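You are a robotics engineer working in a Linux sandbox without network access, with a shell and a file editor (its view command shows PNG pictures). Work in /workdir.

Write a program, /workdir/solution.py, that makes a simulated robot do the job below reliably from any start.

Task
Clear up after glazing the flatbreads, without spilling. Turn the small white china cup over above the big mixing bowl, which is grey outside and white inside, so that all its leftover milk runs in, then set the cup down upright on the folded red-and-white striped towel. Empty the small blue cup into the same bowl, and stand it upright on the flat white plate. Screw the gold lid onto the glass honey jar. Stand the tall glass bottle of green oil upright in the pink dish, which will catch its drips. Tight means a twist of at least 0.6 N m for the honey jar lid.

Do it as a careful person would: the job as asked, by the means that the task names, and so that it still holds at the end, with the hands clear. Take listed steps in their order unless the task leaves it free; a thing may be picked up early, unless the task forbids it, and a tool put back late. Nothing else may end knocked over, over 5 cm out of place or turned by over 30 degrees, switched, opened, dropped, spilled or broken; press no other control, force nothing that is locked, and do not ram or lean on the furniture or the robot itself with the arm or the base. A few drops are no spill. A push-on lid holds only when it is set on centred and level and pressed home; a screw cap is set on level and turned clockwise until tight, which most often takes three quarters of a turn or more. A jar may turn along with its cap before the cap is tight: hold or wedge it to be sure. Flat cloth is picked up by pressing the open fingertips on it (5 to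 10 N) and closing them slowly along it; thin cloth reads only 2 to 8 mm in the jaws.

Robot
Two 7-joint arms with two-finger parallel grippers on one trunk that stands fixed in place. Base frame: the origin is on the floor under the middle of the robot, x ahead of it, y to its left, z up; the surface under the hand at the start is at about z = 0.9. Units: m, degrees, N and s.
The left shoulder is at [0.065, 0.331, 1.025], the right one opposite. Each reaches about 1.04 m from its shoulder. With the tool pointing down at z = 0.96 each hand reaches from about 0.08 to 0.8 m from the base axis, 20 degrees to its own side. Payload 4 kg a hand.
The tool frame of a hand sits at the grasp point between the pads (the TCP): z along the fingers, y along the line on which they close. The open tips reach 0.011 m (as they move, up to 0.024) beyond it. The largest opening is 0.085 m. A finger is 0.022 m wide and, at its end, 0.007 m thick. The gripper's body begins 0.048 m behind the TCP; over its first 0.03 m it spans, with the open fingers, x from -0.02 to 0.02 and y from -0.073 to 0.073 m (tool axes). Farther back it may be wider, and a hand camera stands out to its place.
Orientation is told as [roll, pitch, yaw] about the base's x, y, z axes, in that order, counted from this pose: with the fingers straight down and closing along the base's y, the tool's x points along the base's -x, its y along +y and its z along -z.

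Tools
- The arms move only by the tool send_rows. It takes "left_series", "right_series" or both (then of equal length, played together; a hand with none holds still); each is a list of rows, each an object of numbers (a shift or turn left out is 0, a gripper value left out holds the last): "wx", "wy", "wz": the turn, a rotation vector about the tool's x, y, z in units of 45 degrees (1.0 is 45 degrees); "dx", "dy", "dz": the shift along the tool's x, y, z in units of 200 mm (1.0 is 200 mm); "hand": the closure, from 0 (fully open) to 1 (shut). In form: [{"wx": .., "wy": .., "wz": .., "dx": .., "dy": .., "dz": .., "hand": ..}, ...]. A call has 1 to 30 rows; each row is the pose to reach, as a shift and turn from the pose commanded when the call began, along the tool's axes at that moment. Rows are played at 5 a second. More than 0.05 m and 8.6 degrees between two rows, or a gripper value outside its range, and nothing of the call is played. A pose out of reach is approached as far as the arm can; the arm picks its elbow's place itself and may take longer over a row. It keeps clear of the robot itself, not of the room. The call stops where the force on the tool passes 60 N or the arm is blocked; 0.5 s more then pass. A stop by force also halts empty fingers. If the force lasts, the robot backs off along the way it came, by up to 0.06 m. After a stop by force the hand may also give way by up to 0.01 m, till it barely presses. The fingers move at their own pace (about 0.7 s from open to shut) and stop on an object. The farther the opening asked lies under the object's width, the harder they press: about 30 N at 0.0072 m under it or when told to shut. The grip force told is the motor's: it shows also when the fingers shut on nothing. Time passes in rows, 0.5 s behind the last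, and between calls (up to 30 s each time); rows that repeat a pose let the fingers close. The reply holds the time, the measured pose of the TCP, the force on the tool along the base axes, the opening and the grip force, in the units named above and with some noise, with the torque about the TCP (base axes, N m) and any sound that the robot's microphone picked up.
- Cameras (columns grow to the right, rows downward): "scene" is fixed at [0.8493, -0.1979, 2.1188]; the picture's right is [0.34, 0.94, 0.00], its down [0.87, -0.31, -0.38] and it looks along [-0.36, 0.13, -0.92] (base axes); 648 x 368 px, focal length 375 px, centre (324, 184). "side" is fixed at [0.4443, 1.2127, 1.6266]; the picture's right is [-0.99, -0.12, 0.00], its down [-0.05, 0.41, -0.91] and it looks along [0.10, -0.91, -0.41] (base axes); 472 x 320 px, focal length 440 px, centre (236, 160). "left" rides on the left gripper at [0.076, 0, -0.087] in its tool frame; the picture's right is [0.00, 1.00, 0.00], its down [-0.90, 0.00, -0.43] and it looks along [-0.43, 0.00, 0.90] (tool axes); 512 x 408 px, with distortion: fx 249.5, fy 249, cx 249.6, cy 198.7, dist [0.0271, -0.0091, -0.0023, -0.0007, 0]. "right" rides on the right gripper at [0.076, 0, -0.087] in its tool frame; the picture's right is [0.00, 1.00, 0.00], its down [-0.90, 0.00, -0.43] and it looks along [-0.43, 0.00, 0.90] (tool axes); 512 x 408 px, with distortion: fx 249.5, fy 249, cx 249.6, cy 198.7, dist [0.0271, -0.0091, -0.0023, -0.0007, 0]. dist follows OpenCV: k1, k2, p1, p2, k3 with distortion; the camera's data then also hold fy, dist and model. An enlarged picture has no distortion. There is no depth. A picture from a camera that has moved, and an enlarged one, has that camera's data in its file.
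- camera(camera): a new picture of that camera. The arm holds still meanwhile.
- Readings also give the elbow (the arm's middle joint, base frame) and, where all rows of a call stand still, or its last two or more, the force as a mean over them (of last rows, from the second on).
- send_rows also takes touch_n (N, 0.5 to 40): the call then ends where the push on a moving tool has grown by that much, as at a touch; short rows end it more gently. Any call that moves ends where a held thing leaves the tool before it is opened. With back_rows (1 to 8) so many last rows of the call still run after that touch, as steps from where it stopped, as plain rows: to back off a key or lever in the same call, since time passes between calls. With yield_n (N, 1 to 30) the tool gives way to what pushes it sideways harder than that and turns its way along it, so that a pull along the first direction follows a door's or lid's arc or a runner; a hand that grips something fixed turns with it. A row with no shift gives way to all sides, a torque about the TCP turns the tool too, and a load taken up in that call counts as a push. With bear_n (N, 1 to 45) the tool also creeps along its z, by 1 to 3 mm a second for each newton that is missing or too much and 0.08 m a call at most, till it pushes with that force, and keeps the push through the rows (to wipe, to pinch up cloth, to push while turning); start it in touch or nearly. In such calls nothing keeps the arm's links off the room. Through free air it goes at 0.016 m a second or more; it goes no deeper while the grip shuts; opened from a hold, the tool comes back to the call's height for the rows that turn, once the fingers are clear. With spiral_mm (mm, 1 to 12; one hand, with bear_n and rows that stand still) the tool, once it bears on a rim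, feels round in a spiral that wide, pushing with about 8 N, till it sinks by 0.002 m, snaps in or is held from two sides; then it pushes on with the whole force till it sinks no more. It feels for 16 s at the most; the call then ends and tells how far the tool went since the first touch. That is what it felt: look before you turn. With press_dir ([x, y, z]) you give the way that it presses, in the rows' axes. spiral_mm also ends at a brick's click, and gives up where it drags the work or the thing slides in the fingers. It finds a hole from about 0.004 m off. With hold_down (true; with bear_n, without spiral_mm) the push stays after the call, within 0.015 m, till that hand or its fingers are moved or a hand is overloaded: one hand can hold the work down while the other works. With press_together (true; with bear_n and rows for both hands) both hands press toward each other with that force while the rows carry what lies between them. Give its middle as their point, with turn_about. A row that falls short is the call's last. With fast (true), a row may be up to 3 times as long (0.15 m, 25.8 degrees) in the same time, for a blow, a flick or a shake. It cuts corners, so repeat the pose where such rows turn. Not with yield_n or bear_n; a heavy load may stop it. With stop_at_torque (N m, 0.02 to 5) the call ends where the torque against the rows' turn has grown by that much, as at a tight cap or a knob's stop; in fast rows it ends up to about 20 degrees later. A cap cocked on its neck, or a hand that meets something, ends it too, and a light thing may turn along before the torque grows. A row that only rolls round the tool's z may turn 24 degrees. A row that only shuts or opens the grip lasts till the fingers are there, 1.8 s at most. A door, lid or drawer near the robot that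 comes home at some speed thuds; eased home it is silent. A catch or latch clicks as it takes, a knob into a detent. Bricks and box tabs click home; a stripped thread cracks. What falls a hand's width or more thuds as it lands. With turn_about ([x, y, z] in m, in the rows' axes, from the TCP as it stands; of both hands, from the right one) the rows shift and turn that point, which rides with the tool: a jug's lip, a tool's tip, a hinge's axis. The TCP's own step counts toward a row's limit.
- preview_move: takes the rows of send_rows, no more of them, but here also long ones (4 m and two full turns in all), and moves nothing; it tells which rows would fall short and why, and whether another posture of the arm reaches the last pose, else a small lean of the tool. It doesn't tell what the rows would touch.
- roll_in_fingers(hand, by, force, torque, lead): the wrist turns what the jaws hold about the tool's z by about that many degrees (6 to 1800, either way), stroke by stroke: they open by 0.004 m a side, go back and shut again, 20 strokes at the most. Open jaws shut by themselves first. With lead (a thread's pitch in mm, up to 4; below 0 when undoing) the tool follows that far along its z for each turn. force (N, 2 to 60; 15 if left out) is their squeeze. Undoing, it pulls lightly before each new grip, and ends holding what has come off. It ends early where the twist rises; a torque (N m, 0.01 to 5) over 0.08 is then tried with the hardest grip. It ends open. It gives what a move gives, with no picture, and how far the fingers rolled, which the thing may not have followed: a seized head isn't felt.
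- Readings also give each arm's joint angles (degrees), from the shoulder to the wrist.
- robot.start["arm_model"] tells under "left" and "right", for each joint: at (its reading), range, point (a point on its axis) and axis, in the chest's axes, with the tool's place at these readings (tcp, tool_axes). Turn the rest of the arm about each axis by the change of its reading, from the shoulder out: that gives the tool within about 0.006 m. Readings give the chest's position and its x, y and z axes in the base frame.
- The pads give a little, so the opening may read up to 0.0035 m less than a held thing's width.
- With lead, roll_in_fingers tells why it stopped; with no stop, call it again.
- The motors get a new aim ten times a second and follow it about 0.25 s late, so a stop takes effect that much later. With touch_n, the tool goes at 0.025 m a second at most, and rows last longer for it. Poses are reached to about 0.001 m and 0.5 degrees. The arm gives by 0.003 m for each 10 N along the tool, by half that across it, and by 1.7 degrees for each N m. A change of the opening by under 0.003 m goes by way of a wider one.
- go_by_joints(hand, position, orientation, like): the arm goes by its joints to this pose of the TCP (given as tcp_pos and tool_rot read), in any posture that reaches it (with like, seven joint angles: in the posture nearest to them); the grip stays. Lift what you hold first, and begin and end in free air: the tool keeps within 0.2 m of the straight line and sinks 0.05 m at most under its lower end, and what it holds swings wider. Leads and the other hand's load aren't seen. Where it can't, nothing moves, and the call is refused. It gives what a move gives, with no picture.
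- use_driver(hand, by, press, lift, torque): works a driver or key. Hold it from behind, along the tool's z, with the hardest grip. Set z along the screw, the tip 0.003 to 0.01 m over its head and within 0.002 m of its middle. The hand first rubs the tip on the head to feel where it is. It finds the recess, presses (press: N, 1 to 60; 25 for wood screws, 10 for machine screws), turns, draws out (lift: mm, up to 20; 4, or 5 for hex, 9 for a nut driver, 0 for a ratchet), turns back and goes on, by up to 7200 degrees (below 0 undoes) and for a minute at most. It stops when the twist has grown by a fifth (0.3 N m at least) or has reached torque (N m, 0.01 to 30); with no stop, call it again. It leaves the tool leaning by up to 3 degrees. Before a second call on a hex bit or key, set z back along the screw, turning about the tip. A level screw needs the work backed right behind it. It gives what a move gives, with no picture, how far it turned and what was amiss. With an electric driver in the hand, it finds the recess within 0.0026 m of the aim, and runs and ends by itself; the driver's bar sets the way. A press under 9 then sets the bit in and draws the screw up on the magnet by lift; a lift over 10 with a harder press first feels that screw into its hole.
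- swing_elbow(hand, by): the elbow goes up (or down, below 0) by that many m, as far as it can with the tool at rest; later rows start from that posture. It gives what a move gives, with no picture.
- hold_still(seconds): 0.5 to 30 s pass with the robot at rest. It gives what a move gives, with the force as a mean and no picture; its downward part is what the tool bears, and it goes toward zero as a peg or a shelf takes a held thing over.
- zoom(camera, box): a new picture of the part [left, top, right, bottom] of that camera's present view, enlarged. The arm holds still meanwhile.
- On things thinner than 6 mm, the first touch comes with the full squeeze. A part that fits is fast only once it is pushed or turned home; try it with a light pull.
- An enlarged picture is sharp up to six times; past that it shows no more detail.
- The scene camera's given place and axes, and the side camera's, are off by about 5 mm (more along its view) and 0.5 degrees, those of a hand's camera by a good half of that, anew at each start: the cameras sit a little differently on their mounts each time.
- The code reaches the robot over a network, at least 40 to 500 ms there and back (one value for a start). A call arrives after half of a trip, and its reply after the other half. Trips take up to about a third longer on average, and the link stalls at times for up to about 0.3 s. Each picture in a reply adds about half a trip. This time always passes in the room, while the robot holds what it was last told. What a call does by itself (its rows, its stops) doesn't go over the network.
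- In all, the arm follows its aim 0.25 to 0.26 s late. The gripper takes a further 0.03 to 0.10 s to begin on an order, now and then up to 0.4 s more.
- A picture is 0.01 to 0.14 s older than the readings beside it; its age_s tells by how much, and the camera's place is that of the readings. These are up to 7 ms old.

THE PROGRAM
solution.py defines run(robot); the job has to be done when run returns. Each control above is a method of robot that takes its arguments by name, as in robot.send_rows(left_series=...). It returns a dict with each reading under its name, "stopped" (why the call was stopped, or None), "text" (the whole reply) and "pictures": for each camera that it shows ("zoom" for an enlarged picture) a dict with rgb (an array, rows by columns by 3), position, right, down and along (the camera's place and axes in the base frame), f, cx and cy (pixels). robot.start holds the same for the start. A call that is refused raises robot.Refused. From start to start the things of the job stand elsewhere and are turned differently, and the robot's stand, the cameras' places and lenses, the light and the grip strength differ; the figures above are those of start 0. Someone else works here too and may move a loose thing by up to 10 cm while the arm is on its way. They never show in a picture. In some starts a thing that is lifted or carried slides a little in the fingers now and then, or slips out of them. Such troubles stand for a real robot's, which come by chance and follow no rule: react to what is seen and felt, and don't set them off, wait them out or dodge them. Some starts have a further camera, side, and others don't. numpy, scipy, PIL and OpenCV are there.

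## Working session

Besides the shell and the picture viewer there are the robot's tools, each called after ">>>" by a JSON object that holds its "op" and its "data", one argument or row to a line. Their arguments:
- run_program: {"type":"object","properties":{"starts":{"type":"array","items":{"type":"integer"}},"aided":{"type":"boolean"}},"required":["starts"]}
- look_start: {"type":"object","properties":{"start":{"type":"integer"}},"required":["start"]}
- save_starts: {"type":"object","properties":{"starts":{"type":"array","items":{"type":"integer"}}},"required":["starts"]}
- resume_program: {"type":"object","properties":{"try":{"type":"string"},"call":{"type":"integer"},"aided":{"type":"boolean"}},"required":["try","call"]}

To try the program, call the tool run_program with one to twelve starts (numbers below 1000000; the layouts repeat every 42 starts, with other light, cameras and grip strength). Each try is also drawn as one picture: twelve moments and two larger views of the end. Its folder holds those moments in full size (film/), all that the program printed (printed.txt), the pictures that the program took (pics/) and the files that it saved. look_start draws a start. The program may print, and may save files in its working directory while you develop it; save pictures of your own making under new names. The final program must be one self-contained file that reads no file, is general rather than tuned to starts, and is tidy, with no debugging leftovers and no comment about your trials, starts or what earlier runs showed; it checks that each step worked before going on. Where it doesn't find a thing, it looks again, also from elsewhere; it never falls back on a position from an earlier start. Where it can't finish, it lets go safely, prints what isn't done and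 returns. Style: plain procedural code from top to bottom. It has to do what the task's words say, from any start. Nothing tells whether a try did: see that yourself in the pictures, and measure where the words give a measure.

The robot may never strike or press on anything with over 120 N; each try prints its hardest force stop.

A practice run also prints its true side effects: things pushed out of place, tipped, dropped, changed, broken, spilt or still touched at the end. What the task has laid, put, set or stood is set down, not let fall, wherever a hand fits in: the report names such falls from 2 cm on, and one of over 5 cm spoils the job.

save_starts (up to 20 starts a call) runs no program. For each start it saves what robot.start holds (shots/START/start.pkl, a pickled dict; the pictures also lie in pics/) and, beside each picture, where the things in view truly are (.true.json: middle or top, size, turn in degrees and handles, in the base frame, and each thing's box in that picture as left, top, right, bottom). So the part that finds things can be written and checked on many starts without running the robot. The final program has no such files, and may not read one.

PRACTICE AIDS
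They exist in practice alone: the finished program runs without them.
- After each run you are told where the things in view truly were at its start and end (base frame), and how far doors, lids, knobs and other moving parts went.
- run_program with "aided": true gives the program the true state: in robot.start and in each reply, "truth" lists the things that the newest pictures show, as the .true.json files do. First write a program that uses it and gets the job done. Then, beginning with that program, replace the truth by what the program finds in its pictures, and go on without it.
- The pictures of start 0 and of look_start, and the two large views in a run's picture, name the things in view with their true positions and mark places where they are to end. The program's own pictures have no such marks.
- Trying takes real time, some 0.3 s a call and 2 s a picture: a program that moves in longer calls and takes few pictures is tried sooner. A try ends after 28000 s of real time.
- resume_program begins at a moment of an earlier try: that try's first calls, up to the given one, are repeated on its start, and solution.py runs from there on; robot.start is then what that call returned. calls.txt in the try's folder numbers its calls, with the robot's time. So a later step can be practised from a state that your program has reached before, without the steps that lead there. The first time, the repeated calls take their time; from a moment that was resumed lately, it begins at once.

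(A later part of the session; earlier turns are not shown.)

```bash
cd /workdir; for s in 0 3 8 12 17 21 30 39; do echo "== $s"; grep -E "MOVED|REFUSED" runs/013_start$s/log.txt | cut -c1-150; done; sed -n '/ENTER lid/,$p' runs/013_start0/log.txt | sed 's/ q \[[^]]*\]//' | cut -c1-250
```

```text
== 0
   MOVED white cup [0.346, -0.271, 1.086] -> [0.423, -0.206, 0.94] tilt 0
   MOVED blue cup [0.677, 0.033, 1.085] -> [0.827, 0.043, 0.929] tilt 0
   MOVED lid [0.355, -0.585, 1.065] -> [0.42, -0.543, 0.993] tilt 0
   MOVED bottle [0.748, 0.285, 1.153] -> [0.743, 0.281, 1.101] tilt 0
== 3
   MOVED white cup [0.375, -0.087, 1.075] -> [0.304, 0.05, 0.94] tilt 0
   MOVED blue cup [0.774, 0.016, 1.08] -> [0.861, 0.066, 0.929] tilt 0
REFUSED go_by_joints {'hand': 'left', 'position': [0.5081578634183549, -0.11649984564634797, 1.4132713073321748], 'orientation': [141.45922002357457, 
   MOVED jar [0.283, -0.356, 0.948] -> [0.273, -0.382, 0.948] tilt 0
   MOVED lid [0.277, -0.279, 1.065] -> [0.273, -0.382, 0.993] tilt 0
   MOVED bottle [0.81, 0.317, 1.154] -> [0.8, 0.315, 1.101] tilt 0
== 8
   MOVED white cup [0.502, -0.17, 1.084] -> [0.498, -0.069, 0.94] tilt 0
   MOVED blue cup [0.79, -0.009, 1.081] -> [0.889, 0.012, 0.929] tilt 0
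   MOVED lid [0.402, -0.529, 1.067] -> [0.451, -0.472, 0.993] tilt 0
   MOVED dish [0.982, 0.204, 0.92] -> [0.881, 0.222, 0.92] tilt 0
   MOVED bottle [0.885, 0.222, 1.146] -> [0.885, 0.229, 1.101] tilt 0
   MOVED bottle [0.885, 0.229, 1.101] -> [0.989, 0.214, 1.101] tilt 0
   MOVED dish [0.881, 0.222, 0.92] -> [0.985, 0.207, 0.92] tilt 0
== 12
   MOVED white cup [0.383, -0.044, 1.086] -> [0.276, 0.06, 0.94] tilt 0
   MOVED blue cup [0.778, 0.03, 1.085] -> [0.874, 0.057, 0.929] tilt 0
   MOVED jar [0.391, -0.127, 0.948] -> [0.381, -0.13, 0.948] tilt 0
== 17
   MOVED white cup [0.388, -0.365, 1.085] -> [0.354, -0.269, 0.94] tilt 0
   MOVED blue cup [0.615, -0.176, 1.084] -> [0.765, -0.193, 0.929] tilt 0
   MOVED lid [0.351, -0.702, 1.065] -> [0.422, -0.674, 0.993] tilt 0
   MOVED dish [1.007, 0.082, 0.92] -> [0.863, 0.114, 0.92] tilt 0
   MOVED bottle [0.865, 0.114, 1.151] -> [0.859, 0.116, 1.101] tilt 0
   MOVED bottle [0.859, 0.116, 1.101] -> [1.0, 0.09, 1.101] tilt 0
   MOVED dish [0.863, 0.114, 0.92] -> [1.006, 0.088, 0.92] tilt 0
== 21
   MOVED white cup [0.391, -0.03, 1.084] -> [0.313, -0.099, 0.94] tilt 0
   MOVED blue cup [0.77, 0.013, 1.085] -> [0.863, -0.017, 0.929] tilt 0
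   MOVED lid [0.376, -0.473, 1.064] -> [0.322, -0.422, 0.993] tilt 0
   MOVED bottle [0.798, 0.247, 1.146] -> [0.786, 0.252, 1.101] tilt 0
== 30
   MOVED white cup [0.308, -0.085, 1.085] -> [0.307, 0.016, 0.94] tilt 0
   MOVED blue cup [0.792, 0.038, 1.085] -> [0.862, 0.11, 0.929] tilt 0
   MOVED dish [0.945, 0.315, 0.92] -> [0.889, 0.31, 0.92] tilt 0
   MOVED bottle [0.893, 0.316, 1.101] -> [0.953, 0.324, 1.101] tilt 0
   MOVED dish [0.889, 0.31, 0.92] -> [0.949, 0.318, 0.92] tilt 0
== 39
   MOVED white cup [0.422, 0.043, 1.085] -> [0.346, -0.023, 0.94] tilt 0
   MOVED blue cup [0.729, 0.022, 1.084] -> [0.854, 0.112, 0.929] tilt 0
   MOVED lid [0.405, -0.377, 1.066] -> [0.335, -0.395, 0.993] tilt 0
   MOVED dish [1.021, 0.325, 0.92] -> [0.879, 0.33, 0.92] tilt 0
   MOVED bottle [0.887, 0.329, 1.15] -> [0.879, 0.334, 1.101] tilt 0
   MOVED bottle [0.879, 0.334, 1.101] -> [1.027, 0.332, 1.101] tilt 0
   MOVED dish [0.879, 0.33, 0.92] -> [1.027, 0.328, 0.92] tilt 0
== ENTER lid right cost 70 [   0.306   -0.215    0.997 -150.       0.       0.   ] [0. 0. 0.]
   look spot lid right 82 err [0.1 0.7] score 0.90 off 3
   look fine lid rightZ 84 err [-1.5  0.6] score 0.96 off 1
85 t183.1 close_jar/set_lid_on r 14 p [0.2544, -0.3239, 0.9973] r [0.1, 0.0, -80.3] F [-0.4, -0.6, -0.4] T [0.04, 0.0, 0.01] w 0.0799 
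   look fine lid rightZ 87 err [-0.5  1.1] score 0.98 off 1
88 t186.4 close_jar/set_lid_on r 4 p [0.2396, -0.2512, 0.9708] r [0.2, 0.2, -109.8] F [-0.2, 0.6, -0.2] T [0.02, 0.0, 0.0] w 0.0799 
89 t189.3 close_jar/set_lid_on r 11 p [0.2404, -0.25, 0.9213] r [0.2, 0.1, -109.8] F [-0.1, 0.7, -0.7] T [-0.03, 0.03, -0.02] w 0.0799 
90 t190.5 close_jar/set_lid_on r 0 p [0.2401, -0.2501, 0.9213] r [0.2, 0.2, -109.8] F [-0.4, -0.2, 0.2] T [0.0, -0.01, 0.04] w 0.0799 
91 t192.4 grip/set_fingers r 1 p [0.2401, -0.2502, 0.9212] r [0.2, 0.2, -109.8] F [0.0, 0.0, 0.2] T [-0.04, 0.02, 0.01] w 0.0594 
92 t195.2 close_jar/set_lid_on r 10 p [0.2401, -0.2486, 1.056] r [0.0, 0.0, -109.9] F [0.1, -0.6, 0.0] T [0.02, 0.0, 0.02] w 0.0594 
93 t199.5 close_jar/set_lid_on r 18 p [0.3547, -0.5859, 1.0791] r [-0.1, -0.1, -149.8] F [0.4, 0.1, -0.7] T [-0.01, -0.03, -0.02] w 0.0594 
   look spot jar right 94 err [-1.6  0.7] score 0.77 off 3
   look fine jar rightZ 96 err [-0.3  0.3] score 0.98 off 2
97 t204.5 close_jar/set_lid_on r 13 p [0.4185, -0.5453, 1.0238] r [0.2, 0.1, -149.9] F [-0.3, -0.6, 0.3] T [0.0, 0.0, 0.0] w 0.0594 
98 t205.7 close_jar/set_lid_on r 0 p [0.4181, -0.5452, 1.0241] r [0.2, 0.1, -149.9] F [0.0, 0.4, 0.1] T [-0.01, 0.0, -0.01] w 0.0594 
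99 t206.7 close_jar/set_lid_on r 1 p [0.4181, -0.5452, 1.024] r [0.1, 0.1, -149.9] F [0.7, -0.1, 0.0] T [-0.01, 0.0, -0.01] w 0.0594 
100 t208.5 set_lid_on/lower r 6 p [0.4184, -0.5442, 1.0093] r [0.2, 0.2, -149.9] F [-0.7, 0.6, -0.3] T [0.02, -0.03, 0.02] w 0.0594 {'stopped': "stopped in row 6 (right hand): the force on the tool changed by as much as was asked; the commanded pose 
101 t214.1 close_jar/screw r 23 p [0.4198, -0.5453, 1.0074] r [0.2, 0.3, 26.4] F [0.6, -0.5, 10.3] T [0.24, 0.15, 0.02] w 0.0594 
102 t215.6 screw/set_fingers r 1 p [0.4194, -0.5454, 1.0073] r [0.3, 0.3, 26.4] F [-0.4, 1.2, -0.3] T [0.0, -0.03, 0.0] w 0.0801 
103 t220.9 close_jar/screw r 23 p [0.4192, -0.5448, 1.0012] r [0.1, 0.1, -153.8] F [-1.0, -0.6, -0.5] T [0.0, -0.03, 0.03] w 0.0801 
104 t222.8 grip/set_fingers r 1 p [0.4194, -0.5448, 1.0013] r [0.1, 0.1, -153.9] F [-0.1, 0.0, -0.2] T [-0.05, -0.02, -0.02] w 0.0594 
105 t225.7 close_jar/screw r 11 p [0.42, -0.5446, 1.0004] r [-0.2, 0.5, 120.3] F [-1.0, -0.2, 11.6] T [0.11, 0.14, 0.11] w 0.0594 
106 t229.6 travel/go_to_posture l 0 p [0.4935, 0.1864, 1.5961] r [69.9, 63.5, -118.1] F [0.3, -0.1, 0.3] T [0.01, 0.04, 0.01] w 0.0852 
107 t232.8 go_to_posture/go_to_posture l 0 p [0.6537, -0.1297, 1.402] r [79.7, 66.6, -142.4] F [-0.5, 1.0, -0.4] T [0.01, -0.03, 0.01] w 0.0852 
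108 t236.3 go_to_posture/go_to_posture l 0 p [0.3694, -0.4575, 1.0021] r [0.6, 80.3, 120.8] F [0.7, -0.9, 0.8] T [-0.06, 0.02, 0.03] w 0.0852 
== ENTER jar left cost 22 [  0.37   -0.458   1.003 -60.     80.      0.   ] [0. 0. 0.]
109 t237.4 hold_jar/set_fingers l 1 p [0.3697, -0.4575, 1.003] r [0.9, 80.3, 121.0] F [-0.8, -0.9, 0.4] T [-0.04, 0.03, -0.02] w 0.0852 
110 t243.1 close_jar/hold_jar l 25 p [0.4162, -0.5392, 0.9475] r [0.7, 80.2, 120.9] F [-0.3, -1.3, 0.6] T [0.0, 0.0, 0.0] w 0.0852 
111 t244.9 grip/set_fingers l 1 p [0.4174, -0.5391, 0.949] r [-1.2, 80.0, 119.1] F [-0.7, -0.4, 1.8] T [0.05, 0.02, 0.1] w 0.0693 
112 t248.9 close_jar/screw r 29 p [0.4192, -0.5449, 1.0] r [0.6, 0.8, 86.6] F [-1.0, -1.5, 0.2] T [0.0, 0.07, -0.41] w 0.0595 {'stopped': 'stopped in row 11 (right hand): the torque grew by the amount asked; the commanded pose is now the measured one
113 t253.9 close_jar/screw r 16 p [0.4193, -0.5444, 0.9964] r [-0.4, 0.8, 65.9] F [-0.7, -0.7, -0.3] T [0.04, 0.03, -0.15] w 0.0584 {'stopped': 'stopped in row 14 (right hand): the torque grew by the amount asked; the commanded pose is now the measur
114 t255.1 release/set_fingers l 1 p [0.4187, -0.5389, 0.9487] r [0.1, 80.2, 117.0] F [0.6, -0.1, -0.3] T [-0.05, 0.01, 0.04] w 0.0851 
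115 t257.2 run/close_jar l 7 p [0.3764, -0.4545, 1.002] r [0.2, 80.1, 117.1] F [0.5, 0.4, -0.4] T [0.0, 0.0, -0.01] w 0.0851 
116 t261.3 travel/go_to_posture l 0 p [0.5205, 0.0439, 1.6784] r [-170.9, 76.1, -23.7] F [0.1, 0.1, -0.1] T [-0.03, -0.05, 0.06] w 0.0851 
117 t264.4 go_to_posture/go_to_posture l 0 p [0.5162, 0.4369, 1.4547] r [-2.2, 60.9, -171.1] F [0.4, 1.0, -0.3] T [0.03, 0.0, 0.02] w 0.0851 
118 t267.5 go_to_posture/go_to_posture l 0 p [0.1663, 0.5564, 1.3083] r [0.1, 17.9, -115.0] F [-0.1, -1.1, -0.5] T [-0.01, 0.01, 0.01] w 0.0851 
119 t268.8 release/set_fingers r 1 p [0.4197, -0.5444, 0.9964] r [-0.4, 0.8, 66.2] F [0.6, 0.3, -0.3] T [0.02, -0.01, 0.0] w 0.085 
120 t270.7 run/close_jar r 5 p [0.4199, -0.5436, 1.0768] r [0.0, 0.8, 66.2] F [-0.2, 0.1, 0.5] T [-0.03, -0.02, 0.0] w 0.085 
121 t271.6 clear_off/set_fingers r 1 p [0.4198, -0.5437, 1.0765] r [0.1, 0.8, 66.2] F [-0.6, -0.3, -0.6] T [-0.02, 0.02, 0.01] w 0.085 
122 t277.1 travel/go_to_posture r 0 p [0.1665, -0.5564, 1.3079] r [0.1, 18.0, 114.7] F [-0.9, -0.4, -0.5] T [-0.03, -0.01, -0.01] w 0.085 
   MOVED lid [0.355, -0.585, 1.065] -> [0.42, -0.543, 0.993] tilt 0
   look spot bottle sceneZ 124 err [-12.   15.6] score 0.65 off 0
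   look spot dish sceneZ 125 err [-5.   4.3] score 0.90 off 2
126 t281.9 travel/go_to_posture l 0 p [0.0318, 0.7888, 1.3467] r [49.7, 19.9, -18.1] F [-0.5, 0.8, -0.1] T [0.01, -0.02, -0.02] w 0.0851 
127 t287.3 travel/go_to_posture l 0 p [0.4561, 0.2222, 1.3083] r [0.0, 70.0, -100.1] F [0.3, -0.3, -0.5] T [0.0, -0.01, 0.04] w 0.0851 
== ENTER bottle left cost 28 [ 0.456  0.223  1.308 80.    70.     0.   ] [0. 0. 0.]
128 t288.2 carry_bottle/set_fingers l 1 p [0.456, 0.2231, 1.3083] r [0.0, 69.9, -100.0] F [0.2, 0.1, 0.3] T [0.01, -0.03, 0.03] w 0.0851 
   look spot bottle left 129 err [ -5.6 -14.3] score 0.54 off 3
!!!! Trying to stand the oil bottle in the dish: the left hand has no clear way with the bottle (take).
130 t290.7 run/clear_off l 5 p [0.4429, 0.1475, 1.324] r [0.0, 70.0, -100.1] F [0.1, 0.2, -0.2] T [0.02, -0.02, 0.01] w 0.0851 {'left hand out of reach, approached as far as the arm can': 'row 5 (row 5: joint 6 at its end (1 is at the shoulder); shor
!!!! While clearing off: the left hand fell short (left hand out of reach, approached as far as the arm can: row 5 (row 5: joint 6 at its end (1 is at the shoulder); short by 0.015 m and 0.0 degrees)).
   look spot bottle sceneZ 132 err [-10.5  16.3] score 0.65 off 3
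   look spot dish sceneZ 133 err [-4.8  4.2] score 0.90 off 0
134 t294.1 travel/go_to_posture l 0 p [0.456, 0.2229, 1.3084] r [0.1, 69.9, -100.0] F [0.4, -0.7, -0.3] T [0.05, -0.02, -0.03] w 0.0851 
== ENTER bottle left cost 23 [ 0.456  0.223  1.308 80.    70.     0.   ] [0. 0. 0.]
135 t295.0 carry_bottle/set_fingers l 1 p [0.4561, 0.2227, 1.3083] r [0.0, 70.0, -100.0] F [-0.3, -0.5, 0.9] T [0.01, 0.0, 0.0] w 0.0851 
   look spot bottle left 136 err [ -5.6 -14.3] score 0.54 off 3
137 t296.9 stand_bottle/carry_bottle l 4 p [0.4663, 0.2844, 1.2382] r [0.0, 70.0, -100.0] F [0.4, -0.7, 0.5] T [-0.02, 0.01, -0.02] w 0.0851 
138 t300.4 stand_bottle/carry_bottle l 14 p [0.4792, 0.3496, 1.2379] r [0.0, 70.0, -100.0] F [-0.6, 0.5, 0.4] T [-0.04, 0.01, 0.01] w 0.0851 
139 t301.9 grip/set_fingers l 1 p [0.4793, 0.3493, 1.2379] r [0.1, 70.0, -100.0] F [0.8, -1.0, -0.3] T [0.03, -0.01, 0.0] w 0.0296 
140 t305.1 stand_bottle/carry_bottle l 12 p [0.4792, 0.3493, 1.2949] r [0.1, 69.9, -99.9] F [0.3, 0.8, -16.5] T [-0.08, -0.06, 0.01] w 0.0296 
   look spot dish sceneZ 141 err [-4.8  4.2] score 0.90 off 0
142 t313.0 stand_bottle/carry_bottle l 30 p [0.7464, 0.2844, 1.2956] r [-0.1, 70.1, -130.1] F [0.0, 1.2, -17.3] T [0.09, 0.01, -0.06] w 0.0296 
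   look spot dish sceneZ 143 err [-4.9  4.7] score 0.59 off 0
144 t314.7 carry_bottle/hanging_offset l 0 p [0.7458, 0.2827, 1.2959] r [-0.5, 69.9, -130.6] F [-0.9, -0.1, -16.3] T [-0.07, 0.09, 0.05] w 0.0296 
145 t315.9 carry_bottle/hanging_offset l 0 p [0.7456, 0.2827, 1.2962] r [-0.7, 69.9, -130.8] F [0.0, -0.4, -15.7] T [-0.09, 0.16, 0.02] w 0.0296 
146 t317.1 carry_bottle/hanging_offset l 0 p [0.746, 0.2842, 1.2964] r [-0.1, 70.1, -130.2] F [0.4, 1.5, -16.2] T [0.01, 0.05, 0.0] w 0.0296 
147 t319.8 stand_bottle/carry_bottle l 10 p [0.7386, 0.2794, 1.2951] r [-0.5, 69.8, -130.5] F [-1.0, -0.2, -16.8] T [-0.06, 0.04, 0.02] w 0.0296 
148 t324.1 carry_bottle/lower l 19 p [0.7384, 0.2796, 1.2435] r [-0.1, 70.0, -130.1] F [0.5, -0.7, -9.6] T [-0.03, 0.03, 0.01] w 0.0296 {'stopped': "stopped in row 18 (left hand): the force on the tool changed by as much as was asked; the commanded p
149 t326.0 release/set_fingers l 1 p [0.7377, 0.2799, 1.2445] r [0.1, 70.1, -130.0] F [0.3, 0.3, 0.0] T [-0.02, -0.01, 0.0] w 0.0852 
150 t328.7 stand_bottle/carry_bottle l 6 p [0.6747, 0.2037, 1.2409] r [0.0, 70.0, -130.0] F [-0.1, 0.5, 0.5] T [0.0, 0.0, 0.0] w 0.0852 
151 t332.4 travel/go_to_posture l 0 p [0.3658, 0.5985, 1.2849] r [36.9, 15.3, -83.0] F [-0.9, 0.5, 1.0] T [0.01, 0.05, 0.01] w 0.0852 
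152 t334.9 travel/go_to_posture l 0 p [0.167, 0.5559, 1.3078] r [0.1, 18.1, -114.9] F [-1.0, -1.5, -0.1] T [0.0, -0.01, 0.02] w 0.0852 
   MOVED bottle [0.748, 0.285, 1.153] -> [0.743, 0.281, 1.101] tilt 0
   look spot bottle sceneZ 154 err [-7.4 15.6] score 0.75 off 4
   look spot dish sceneZ 155 err [-5.1  4.1] score 0.55 off 0
!!!! All done.
!!!! blueness {'white cup': 0.024, 'blue cup': 0.116} cpu 15
```

```bash
cd /workdir; for s in 3 8 12 17 21 30 39; do echo "== $s"; sed -n '/fine jar/,/clear_off/p' runs/013_start$s/log.txt | grep -v "go_to_posture" | sed 's/ q \[[^]]*\]//; s/close_jar\///; s/stopped.: .stopped in//' | cut -c1-175 | grep -v "clear_off\|run/close"; done | head -130
```

```text
== 3
   look fine jar rightZ 138 err [-0.7 -2.3] score 0.98 off 2
139 t238.3 set_lid_on r 13 p [0.2831, -0.357, 1.0235] r [0.0, 0.1, 95.1] F [0.2, 0.4, -0.8] T [0.0, -0.02, 0.03] w 0.0592 
140 t239.4 set_lid_on r 0 p [0.2832, -0.3569, 1.0237] r [-0.1, 0.1, 95.1] F [0.1, 0.2, -0.5] T [0.0, 0.02, 0.02] w 0.0592 
141 t240.2 set_lid_on r 1 p [0.2834, -0.3577, 1.0236] r [0.0, 0.1, 95.0] F [0.0, 0.0, -0.1] T [0.03, -0.04, -0.01] w 0.0592 
142 t241.9 set_lid_on/lower r 6 p [0.2837, -0.3578, 1.0101] r [0.0, 0.1, 95.1] F [-0.3, -0.8, 0.9] T [0.04, 0.04, 0.04] w 0.0592 {' row 6 (right hand): the force on the tool c
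143 t247.3 screw r 24 p [0.2851, -0.3575, 1.0082] r [0.2, 0.2, -93.8] F [0.7, -0.6, 9.3] T [0.0, -0.05, 0.05] w 0.0592 
144 t249.5 screw r 8 p [0.2855, -0.3578, 1.0077] r [0.1, 0.4, -154.9] F [0.6, -0.5, 12.2] T [-0.15, 0.02, 0.06] w 0.0592 
145 t250.9 screw/set_fingers r 1 p [0.2854, -0.3579, 1.0077] r [0.1, 0.3, -154.9] F [0.1, -0.4, 0.1] T [0.01, -0.02, -0.02] w 0.0801 
146 t256.1 screw r 23 p [0.2835, -0.3584, 1.0027] r [0.1, 0.9, 24.8] F [-0.7, 0.6, -0.2] T [-0.02, -0.01, 0.0] w 0.0801 
147 t257.8 grip/set_fingers r 1 p [0.2834, -0.3581, 1.0031] r [0.1, 0.9, 24.9] F [-0.4, -1.2, 0.7] T [-0.01, 0.01, 0.0] w 0.0593 
148 t259.0 screw r 3 p [0.2836, -0.3578, 1.0027] r [0.1, 0.8, 5.3] F [0.1, -0.5, 14.3] T [-0.01, 0.09, 0.15] w 0.0593 
REFUSED go_by_joints {'hand': 'left', 'position': [0.5081578634183549, -0.11649984564634797, 1.4132713073321748], 'orientation': [141.45922002357457, 77.14768741016734, -85.58
== ENTER jar left cost 28 [  0.259  -0.261   1.003 -76.     80.      0.   ] [0. 0. 0.]
152 t271.9 hold_jar/set_fingers l 1 p [0.26, -0.2605, 1.0025] r [0.4, 80.2, 104.3] F [-0.1, -0.4, 0.6] T [0.0, -0.02, 0.0] w 0.0851 
153 t277.5 hold_jar l 25 p [0.2835, -0.3528, 0.9469] r [0.4, 80.2, 104.2] F [-0.4, -0.4, 0.0] T [-0.03, -0.01, 0.01] w 0.0851 
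154 t280.0 grip/set_fingers l 1 p [0.2835, -0.3524, 0.9468] r [0.3, 80.2, 104.2] F [2.3, 1.3, 0.2] T [0.31, 0.0, -0.05] w 0.0694 
155 t282.7 screw r 29 p [0.2828, -0.3576, 1.0027] r [0.3, 0.9, -15.7] F [-0.3, 0.0, 0.4] T [0.05, 0.01, -0.07] w 0.0593 {' row 7 (right hand): the torque grew by the amount as
156 t284.1 screw r 16 p [0.2831, -0.3571, 1.0027] r [0.3, 0.8, -18.4] F [-1.5, 0.5, 0.7] T [0.05, -0.01, -0.09] w 0.0593 {' row 4 (right hand): the torque grew by the amount a
157 t285.2 release/set_fingers l 1 p [0.2829, -0.3519, 0.9467] r [0.4, 80.2, 101.3] F [0.1, 0.1, -0.4] T [0.01, 0.01, 0.04] w 0.0847 
162 t302.4 release/set_fingers r 1 p [0.2831, -0.3571, 1.0022] r [0.5, 0.7, -18.1] F [0.1, -0.5, -2.2] T [0.06, -0.05, 0.01] w 0.0848 
== 8
   look fine jar rightZ 97 err [0.2 5.5] score 0.98 off 6
98 t179.7 set_lid_on r 13 p [0.4516, -0.4681, 1.0242] r [-0.1, -0.1, -129.9] F [0.6, 0.5, -0.2] T [0.04, -0.05, -0.01] w 0.0588 
99 t180.8 set_lid_on r 0 p [0.4516, -0.4681, 1.0244] r [-0.1, -0.1, -129.9] F [0.4, -0.3, 0.6] T [-0.02, 0.0, -0.02] w 0.0588 
100 t181.5 set_lid_on r 1 p [0.4502, -0.47, 1.0245] r [-0.1, -0.1, -129.9] F [-0.9, -0.2, -1.1] T [-0.02, -0.01, 0.0] w 0.0588 
101 t183.0 set_lid_on/lower r 6 p [0.4501, -0.4712, 1.0159] r [-0.1, -0.1, -129.9] F [-0.6, -0.5, 0.0] T [0.01, -0.02, 0.0] w 0.0588 {' row 5 (right hand): the force on the to
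102 t184.8 set_lid_on r 6 p [0.4505, -0.4713, 1.0096] r [0.3, 0.0, -170.0] F [0.8, -1.0, 6.3] T [-0.03, 0.18, 0.06] w 0.0588 
103 t190.2 screw r 23 p [0.4518, -0.4703, 1.0068] r [-0.5, -0.6, 7.4] F [1.8, 0.5, 11.8] T [-0.26, 0.03, 0.04] w 0.0588 
104 t191.6 screw/set_fingers r 1 p [0.4517, -0.4702, 1.0068] r [-0.6, -0.6, 7.3] F [-0.1, 0.6, -0.1] T [-0.01, -0.02, -0.02] w 0.0796 
105 t196.9 screw r 23 p [0.4502, -0.4706, 1.0004] r [-0.9, -1.4, -172.8] F [0.3, 0.0, -0.8] T [0.01, 0.0, 0.0] w 0.0796 
106 t198.6 grip/set_fingers r 1 p [0.4503, -0.4704, 1.0007] r [-0.8, -1.3, -172.8] F [0.0, -0.1, 3.2] T [0.09, 0.04, -0.04] w 0.0587 
107 t201.4 screw r 11 p [0.4522, -0.4698, 0.9996] r [-0.6, -1.3, 100.2] F [1.5, 0.6, 10.1] T [0.03, -0.37, 0.06] w 0.0587 
== ENTER jar left cost 21 [  0.415  -0.377   1.003 -68.     80.      0.   ] [0. 0. 0.]
111 t212.2 hold_jar/set_fingers l 1 p [0.4143, -0.3767, 1.0029] r [-0.1, 80.0, 112.1] F [-0.9, -0.4, -0.2] T [0.02, -0.02, -0.06] w 0.0852 
112 t217.8 hold_jar l 25 p [0.4487, -0.4642, 0.9481] r [0.0, 80.0, 112.2] F [-0.2, 0.6, -0.6] T [0.0, -0.03, -0.01] w 0.0852 
113 t219.5 grip/set_fingers l 1 p [0.4492, -0.4642, 0.9483] r [-0.1, 80.1, 112.1] F [-0.6, -0.2, 0.6] T [-0.05, 0.03, -0.03] w 0.0681 
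114 t223.4 screw r 26 p [0.4528, -0.4695, 0.9982] r [0.1, -0.8, 71.1] F [1.8, 0.6, -0.1] T [0.04, -0.03, -0.06] w 0.0584 {' row 9 (right hand): the torque grew by the amount a
115 t224.7 screw r 16 p [0.4519, -0.4702, 0.9982] r [0.0, -0.8, 68.0] F [0.6, 1.1, 0.1] T [-0.03, -0.02, -0.13] w 0.0584 {' row 4 (right hand): the torque grew by the amount a
116 t225.7 release/set_fingers l 1 p [0.4493, -0.4652, 0.9485] r [0.3, 79.9, 109.2] F [0.3, -0.8, -0.3] T [0.0, 0.04, -0.01] w 0.0852 
121 t239.2 release/set_fingers r 1 p [0.4524, -0.4699, 0.9983] r [0.0, -0.8, 68.4] F [-0.2, 0.9, -0.9] T [-0.01, 0.03, 0.01] w 0.0852 
== 12
   look fine jar rightZ 95 err [2.  1.6] score 0.99 off 2
96 t188.4 set_lid_on r 13 p [0.3938, -0.1261, 1.0247] r [0.2, -0.1, -129.9] F [-0.5, -0.1, 0.4] T [-0.02, -0.01, -0.03] w 0.0588 
97 t189.6 set_lid_on r 0 p [0.3939, -0.1261, 1.0251] r [0.2, 0.0, -129.9] F [0.0, -0.9, 0.3] T [-0.01, -0.01, 0.04] w 0.0588 
98 t190.5 set_lid_on r 1 p [0.3926, -0.1265, 1.025] r [0.2, 0.0, -129.9] F [-0.1, -0.2, 0.1] T [0.01, 0.01, 0.01] w 0.0588 
99 t192.5 set_lid_on/lower r 6 p [0.3917, -0.1246, 1.0103] r [0.3, -0.1, -129.9] F [0.6, -0.1, -0.7] T [-0.02, -0.03, 0.01] w 0.0588 {' row 6 (right hand): the force on the to
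100 t196.6 screw r 17 p [0.392, -0.1247, 1.0088] r [0.2, -0.3, 100.6] F [-2.1, -0.9, 11.3] T [-0.01, 0.18, 0.05] w 0.0588 
101 t198.3 screw/set_fingers r 1 p [0.392, -0.1247, 1.0088] r [0.3, -0.3, 100.6] F [0.5, -0.4, -0.6] T [-0.02, 0.01, -0.02] w 0.0803 
102 t203.6 screw r 23 p [0.3923, -0.1257, 1.0042] r [-0.1, 0.1, -79.5] F [-0.2, 0.0, 0.7] T [-0.02, -0.01, 0.04] w 0.0803 
103 t205.4 grip/set_fingers r 1 p [0.3926, -0.1259, 1.0045] r [-0.2, -0.1, -79.6] F [-1.2, -0.8, 2.4] T [0.01, 0.08, 0.02] w 0.0586 
104 t209.7 screw r 18 p [0.3937, -0.1247, 1.0032] r [-0.2, 0.0, 140.2] F [-1.5, -2.2, 13.6] T [-0.08, 0.1, 0.09] w 0.0586 
== ENTER jar left cost 61 [ 0.294 -0.132  1.003  4.    80.     0.   ] [0. 0. 0.]
107 t221.9 hold_jar/set_fingers l 1 p [0.2941, -0.1314, 1.003] r [-1.0, 80.1, -176.8] F [0.3, -0.4, -0.2] T [0.01, 0.02, -0.01] w 0.0851 
108 t227.6 hold_jar l 25 p [0.3881, -0.1257, 0.9478] r [-1.1, 80.2, -176.8] F [0.1, -0.2, -0.9] T [-0.02, -0.01, 0.01] w 0.0851 
109 t229.4 grip/set_fingers l 1 p [0.3872, -0.1264, 0.948] r [-0.8, 80.2, -176.9] F [-0.7, -3.2, -0.9] T [-0.03, -0.04, 0.05] w 0.068 
110 t232.4 screw r 17 p [0.3946, -0.1228, 1.0028] r [-0.4, 0.0, 117.4] F [1.0, 2.4, -0.1] T [0.04, -0.01, -0.09] w 0.0585 {' row 7 (right hand): the torque grew by the amount 
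111 t233.9 screw r 16 p [0.3943, -0.1231, 1.0027] r [-0.3, 0.2, 114.2] F [-0.7, 0.2, 1.0] T [0.0, -0.01, -0.05] w 0.0585 {' row 4 (right hand): the torque grew by the amount a
112 t235.0 release/set_fingers l 1 p [0.3873, -0.1259, 0.948] r [-0.6, 79.8, -179.8] F [-0.2, 0.6, 0.0] T [0.0, 0.01, -0.03] w 0.085 
117 t249.2 release/set_fingers r 1 p [0.3941, -0.1229, 1.0029] r [-0.3, 0.2, 114.4] F [-0.1, 0.0, 0.4] T [0.02, 0.0, 0.0] w 0.0855 
== 17
   look fine jar rightZ 95 err [4.4 0.5] score 0.98 off 5
96 t189.1 set_lid_on r 13 p [0.4194, -0.6755, 1.0233] r [0.0, 0.1, -160.0] F [-0.3, -0.1, -0.8] T [-0.02, 0.01, -0.01] w 0.0584 
97 t190.3 set_lid_on r 0 p [0.4194, -0.6755, 1.0233] r [0.1, 0.2, -160.0] F [-0.3, -0.1, 0.0] T [0.02, 0.01, 0.03] w 0.0584 
98 t191.2 set_lid_on r 1 p [0.4194, -0.6755, 1.0232] r [0.1, 0.2, -160.0] F [0.2, 0.4, 0.4] T [0.01, -0.02, -0.01] w 0.0584 
99 t193.1 set_lid_on/lower r 6 p [0.4201, -0.6759, 1.0029] r [0.0, 0.2, -159.9] F [0.6, -0.1, -0.3] T [0.01, -0.04, 0.02] w 0.0584 
100 t199.4 screw r 28 p [0.4208, -0.6776, 0.9993] r [-0.3, -0.3, -19.1] F [-0.5, -2.1, 12.2] T [0.13, 0.04, 0.08] w 0.0584 
101 t200.9 screw/set_fingers r 1 p [0.4207, -0.6775, 0.9993] r [-0.2, -0.2, -19.2] F [-0.6, -0.4, 0.0] T [-0.01, 0.01, -0.01] w 0.0806 
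102 t206.2 screw r 23 p [0.4199, -0.6763, 0.9922] r [-0.3, -0.5, 161.2] F [1.4, 0.3, 0.2] T [0.01, 0.0, 0.01] w 0.0806 
103 t208.0 grip/set_fingers r 1 p [0.4202, -0.6764, 0.9929] r [-0.2, -0.4, 161.1] F [-0.9, -0.5, 2.5] T [0.01, -0.03, -0.05] w 0.0591 
104 t210.1 screw r 7 p [0.421, -0.6763, 0.9937] r [-0.1, -0.2, 110.0] F [-0.7, 0.7, 11.5] T [-0.02, -0.09, 0.12] w 0.0588 
105 t214.4 hold_jar/carry_jar r 17 p [0.3711, -0.5343, 1.0034] r [-0.1, -0.6, 134.7] F [0.4, 0.6, -4.5] T [0.01, 0.02, 0.02] w 0.0583 
106 t215.9 carry_jar/lower r 8 p [0.3704, -0.5348, 0.9945] r [-0.1, -0.7, 134.7] F [0.1, -0.2, -6.0] T [0.02, 0.03, 0.0] w 0.0583 {' row 4 (right hand): the force on the tool 
== ENTER jar left cost 37 [  0.32   -0.448   1.003 -60.     80.      0.   ] [0. 0. 0.]
111 t228.2 hold_jar/set_fingers l 1 p [0.3203, -0.4483, 1.0037] r [0.5, 79.9, 120.4] F [-0.9, -0.3, -0.3] T [-0.01, 0.01, 0.02] w 0.0853 
112 t233.9 hold_jar l 25 p [0.3686, -0.5297, 0.9482] r [0.3, 79.9, 120.3] F [0.7, 0.7, 0.1] T [0.02, 0.03, 0.01] w 0.0853 
113 t235.4 grip/set_fingers l 1 p [0.3677, -0.5296, 0.9491] r [0.7, 79.9, 120.8] F [-0.6, 0.1, 0.6] T [0.0, -0.03, 0.11] w 0.0672 
114 t240.6 screw r 29 p [0.3702, -0.5358, 0.9953] r [0.0, -0.6, 78.2] F [-0.1, 0.4, -3.4] T [0.0, 0.01, -0.21] w 0.0583 {' row 16 (right hand): the torque grew by the amount a
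115 t242.1 screw r 16 p [0.3706, -0.536, 0.9952] r [0.0, -0.3, 75.7] F [-0.1, -0.9, -3.1] T [-0.03, -0.01, -0.17] w 0.0583 {' row 4 (right hand): the torque grew by the amount
116 t243.2 release/set_fingers l 1 p [0.3682, -0.5302, 0.9486] r [0.5, 80.0, 117.2] F [-0.2, 0.1, -0.2] T [0.01, 0.01, 0.01] w 0.0856 
121 t259.6 carry_jar r 16 p [0.4215, -0.6764, 1.0089] r [0.2, -0.6, 50.9] F [0.4, -1.1, -4.9] T [-0.03, 0.01, 0.05] w 0.0583 
122 t261.4 carry_jar/lower r 8 p [0.4216, -0.675, 0.9953] r [0.3, -0.5, 50.9] F [-0.2, 0.1, -4.6] T [0.01, 0.04, 0.02] w 0.0583 {' row 6 (right hand): the force on the tool ch
123 t262.7 release/set_fingers r 1 p [0.4206, -0.6751, 0.9954] r [0.2, -0.5, 50.9] F [-0.5, 0.0, -0.4] T [-0.01, -0.04, 0.01] w 0.0851 
== 21
   look fine jar rightZ 96 err [ 0.6 -1.7] score 0.99 off 2
97 t183.9 set_lid_on r 13 p [0.3202, -0.4226, 1.0241] r [0.1, 0.1, -39.8] F [0.0, 0.0, -0.3] T [0.01, -0.01, -0.01] w 0.0583 
98 t185.0 set_lid_on r 0 p [0.3201, -0.4227, 1.0242] r [0.1, 0.1, -39.8] F [-0.4, -0.5, 0.3] T [0.0, -0.02, 0.0] w 0.0583 
99 t185.8 set_lid_on r 1 p [0.3183, -0.423, 1.024] r [0.1, 0.1, -39.8] F [0.4, 0.8, -0.3] T [-0.01, 0.01, 0.0] w 0.0583 
100 t187.5 set_lid_on/lower r 6 p [0.3194, -0.4218, 1.0097] r [0.2, 0.1, -39.8] F [-0.2, -0.3, 0.3] T [0.06, -0.03, 0.03] w 0.0583 {' row 6 (right hand): the force on the tool
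101 t193.9 screw r 29 p [0.3211, -0.4229, 1.0074] r [-0.2, 0.4, 96.2] F [0.5, -0.6, 11.9] T [0.17, -0.03, 0.04] w 0.0583 
102 t195.7 screw r 6 p [0.3214, -0.4227, 1.0072] r [-0.2, 0.4, 50.2] F [1.2, 0.1, 7.2] T [-0.07, -0.12, 0.07] w 0.0583 
== ENTER jar left cost 25 [  0.271  -0.336   1.003 -60.     80.      0.   ] [0. 0. 0.]
106 t208.1 hold_jar/set_fingers l 1 p [0.2711, -0.3363, 1.0035] r [0.1, 80.3, 120.3] F [-0.1, -0.3, -0.4] T [-0.03, 0.01, 0.03] w 0.085 
107 t213.7 hold_jar l 25 p [0.3183, -0.4175, 0.9486] r [0.1, 80.3, 120.4] F [0.0, -0.3, 0.1] T [0.02, 0.05, -0.03] w 0.085 
108 t215.2 grip/set_fingers l 1 p [0.3175, -0.4171, 0.9483] r [0.5, 80.3, 120.6] F [-1.4, -0.6, 2.2] T [0.16, -0.01, -0.02] w 0.0685 
109 t218.2 screw r 14 p [0.3217, -0.4225, 1.0062] r [-0.3, 0.5, 27.8] F [1.2, 0.5, -0.6] T [-0.06, 0.03, -0.07] w 0.0583 {' row 7 (right hand): the torque grew by the amount a
110 t219.4 screw/set_fingers r 1 p [0.3218, -0.4224, 1.0062] r [-0.3, 0.6, 28.3] F [0.2, -0.4, 0.6] T [0.0, 0.01, 0.0] w 0.0804 
111 t224.6 screw r 23 p [0.3221, -0.4225, 1.0072] r [0.3, 0.4, -151.5] F [-0.4, 0.6, -0.2] T [0.0, 0.01, -0.01] w 0.0804 
112 t226.3 grip/set_fingers r 1 p [0.322, -0.4223, 1.0074] r [0.1, 0.4, -151.6] F [-0.1, 0.5, 2.9] T [0.03, 0.03, -0.06] w 0.0581 
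113 t227.8 screw r 16 p [0.3226, -0.422, 1.0073] r [0.3, 0.4, -155.0] F [-0.9, 0.4, -0.6] T [-0.01, -0.06, -0.01] w 0.0581 {' row 4 (right hand): the torque grew by the amount
114 t228.8 release/set_fingers l 1 p [0.3187, -0.4165, 0.9483] r [0.0, 80.1, 116.8] F [0.3, -0.1, -0.3] T [-0.02, 0.04, 0.0] w 0.0851 
119 t244.5 release/set_fingers r 1 p [0.3226, -0.422, 1.0074] r [0.3, 0.4, -154.8] F [0.6, -0.3, -1.1] T [0.0, 0.02, -0.02] w 0.0853 
== 30
   look fine jar rightZ 96 err [0.7 3.7] score 0.98 off 5
97 t206.0 set_lid_on r 13 p [0.5681, -0.436, 1.0246] r [-0.1, 0.1, -100.1] F [-0.2, 0.2, -0.1] T [0.03, -0.02, 0.03] w 0.0597 
98 t207.3 set_lid_on r 0 p [0.5682, -0.4359, 1.0249] r [-0.1, 0.1, -100.1] F [-0.1, 0.3, 0.0] T [-0.01, 0.0, 0.0] w 0.0597 
99 t208.3 set_lid_on r 1 p [0.5695, -0.4349, 1.0238] r [0.0, 0.1, -100.1] F [0.0, -1.0, 1.5] T [-0.01, -0.02, -0.02] w 0.0597 
100 t210.0 set_lid_on/lower r 6 p [0.5694, -0.4344, 1.0167] r [-0.1, 0.1, -100.1] F [-0.1, -0.1, 0.5] T [0.0, 0.0, -0.01] w 0.0597 {' row 4 (right hand): the force on the tool
101 t212.0 set_lid_on r 6 p [0.5689, -0.4342, 1.0112] r [0.2, 0.3, -140.0] F [0.1, -0.8, -0.1] T [0.0, -0.01, -0.01] w 0.0597 
102 t218.1 screw r 25 p [0.5708, -0.4347, 1.0071] r [-0.1, 0.2, 22.0] F [0.4, -2.1, 10.3] T [0.08, 0.09, 0.05] w 0.0597 
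103 t219.9 screw/set_fingers r 1 p [0.5708, -0.4346, 1.0071] r [-0.1, 0.2, 21.9] F [0.3, 0.6, -0.1] T [-0.01, 0.0, 0.02] w 0.0803 
104 t225.3 screw r 23 p [0.5692, -0.4347, 0.9993] r [-0.2, -0.1, -157.8] F [0.2, -0.2, -0.4] T [0.03, 0.04, 0.0] w 0.0803 
105 t227.3 grip/set_fingers r 1 p [0.5695, -0.4344, 0.9997] r [-0.1, -0.1, -158.0] F [0.4, -0.4, -0.2] T [0.0, -0.02, -0.03] w 0.0594 
106 t230.0 screw r 9 p [0.5702, -0.4339, 0.9991] r [0.0, 0.3, 130.2] F [-0.8, -1.0, 11.2] T [0.02, 0.05, 0.07] w 0.0594 
== ENTER jar left cost 20 [  0.56   -0.334   1.003 -84.     80.      0.   ] [0. 0. 0.]
110 t241.1 hold_jar/set_fingers l 1 p [0.5595, -0.3341, 1.0034] r [1.1, 79.9, 97.2] F [0.7, 0.0, 0.8] T [-0.03, 0.0, 0.0] w 0.0851 
111 t246.9 hold_jar l 25 p [0.5689, -0.4281, 0.9475] r [1.1, 79.8, 97.1] F [-0.1, -0.4, -0.1] T [-0.01, -0.01, 0.05] w 0.0851 
112 t248.9 grip/set_fingers l 1 p [0.57, -0.4276, 0.948] r [0.9, 79.9, 96.8] F [-0.8, 2.2, 1.6] T [-0.02, 0.01, 0.11] w 0.0692 
113 t253.8 screw r 29 p [0.5693, -0.4336, 0.9971] r [0.2, 0.3, 88.5] F [-1.4, 0.0, -0.4] T [-0.05, 0.03, -0.34] w 0.0586 {' row 12 (right hand): the torque grew by the amount 
114 t255.5 screw r 16 p [0.5689, -0.4324, 0.9969] r [0.0, 0.3, 85.4] F [-0.1, -0.5, -0.2] T [0.02, 0.02, 0.02] w 0.0586 {' row 4 (right hand): the torque grew by the amount as
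115 t256.7 release/set_fingers l 1 p [0.569, -0.4269, 0.9477] r [-0.4, 80.0, 92.4] F [-0.1, -0.5, -0.6] T [0.0, -0.03, 0.02] w 0.0851 
120 t271.6 release/set_fingers r 1 p [0.5691, -0.4323, 0.997] r [0.0, 0.3, 85.4] F [-1.0, 0.6, 1.1] T [0.04, 0.02, -0.03] w 0.0851 
== 39
   look fine jar rightZ 95 err [-1.3  0.6] score 0.98 off 2
96 t176.9 set_lid_on r 13 p [0.3319, -0.3964, 1.0241] r [0.1, 0.0, 15.2] F [1.5, -0.2, 0.4] T [0.02, 0.0, 0.03] w 0.0594 
97 t178.0 set_lid_on r 0 p [0.3321, -0.3964, 1.0243] r [0.1, 0.0, 15.2] F [0.4, -0.1, 0.2] T [-0.03, -0.02, 0.0] w 0.0594 
98 t178.8 set_lid_on r 1 p [0.3333, -0.3959, 1.0243] r [0.1, 0.0, 15.2] F [0.7, 0.4, -0.3] T [-0.02, 0.01, 0.0] w 0.0594 
99 t180.6 set_lid_on/lower r 6 p [0.334, -0.3962, 1.009] r [0.2, 0.0, 15.2] F [-1.1, -1.6, 0.4] T [0.06, -0.01, -0.02] w 0.0594 {' row 6 (right hand): the force on the tool ch
100 t187.0 screw r 29 p [0.3356, -0.3958, 1.0066] r [0.3, 0.3, 151.2] F [-0.7, 0.2, 12.3] T [-0.19, 0.02, 0.04] w 0.0594 
101 t188.8 screw r 6 p [0.3353, -0.3962, 1.0063] r [0.1, 0.4, 105.1] F [0.1, 0.2, 10.7] T [-0.14, 0.07, 0.06] w 0.0594 
```

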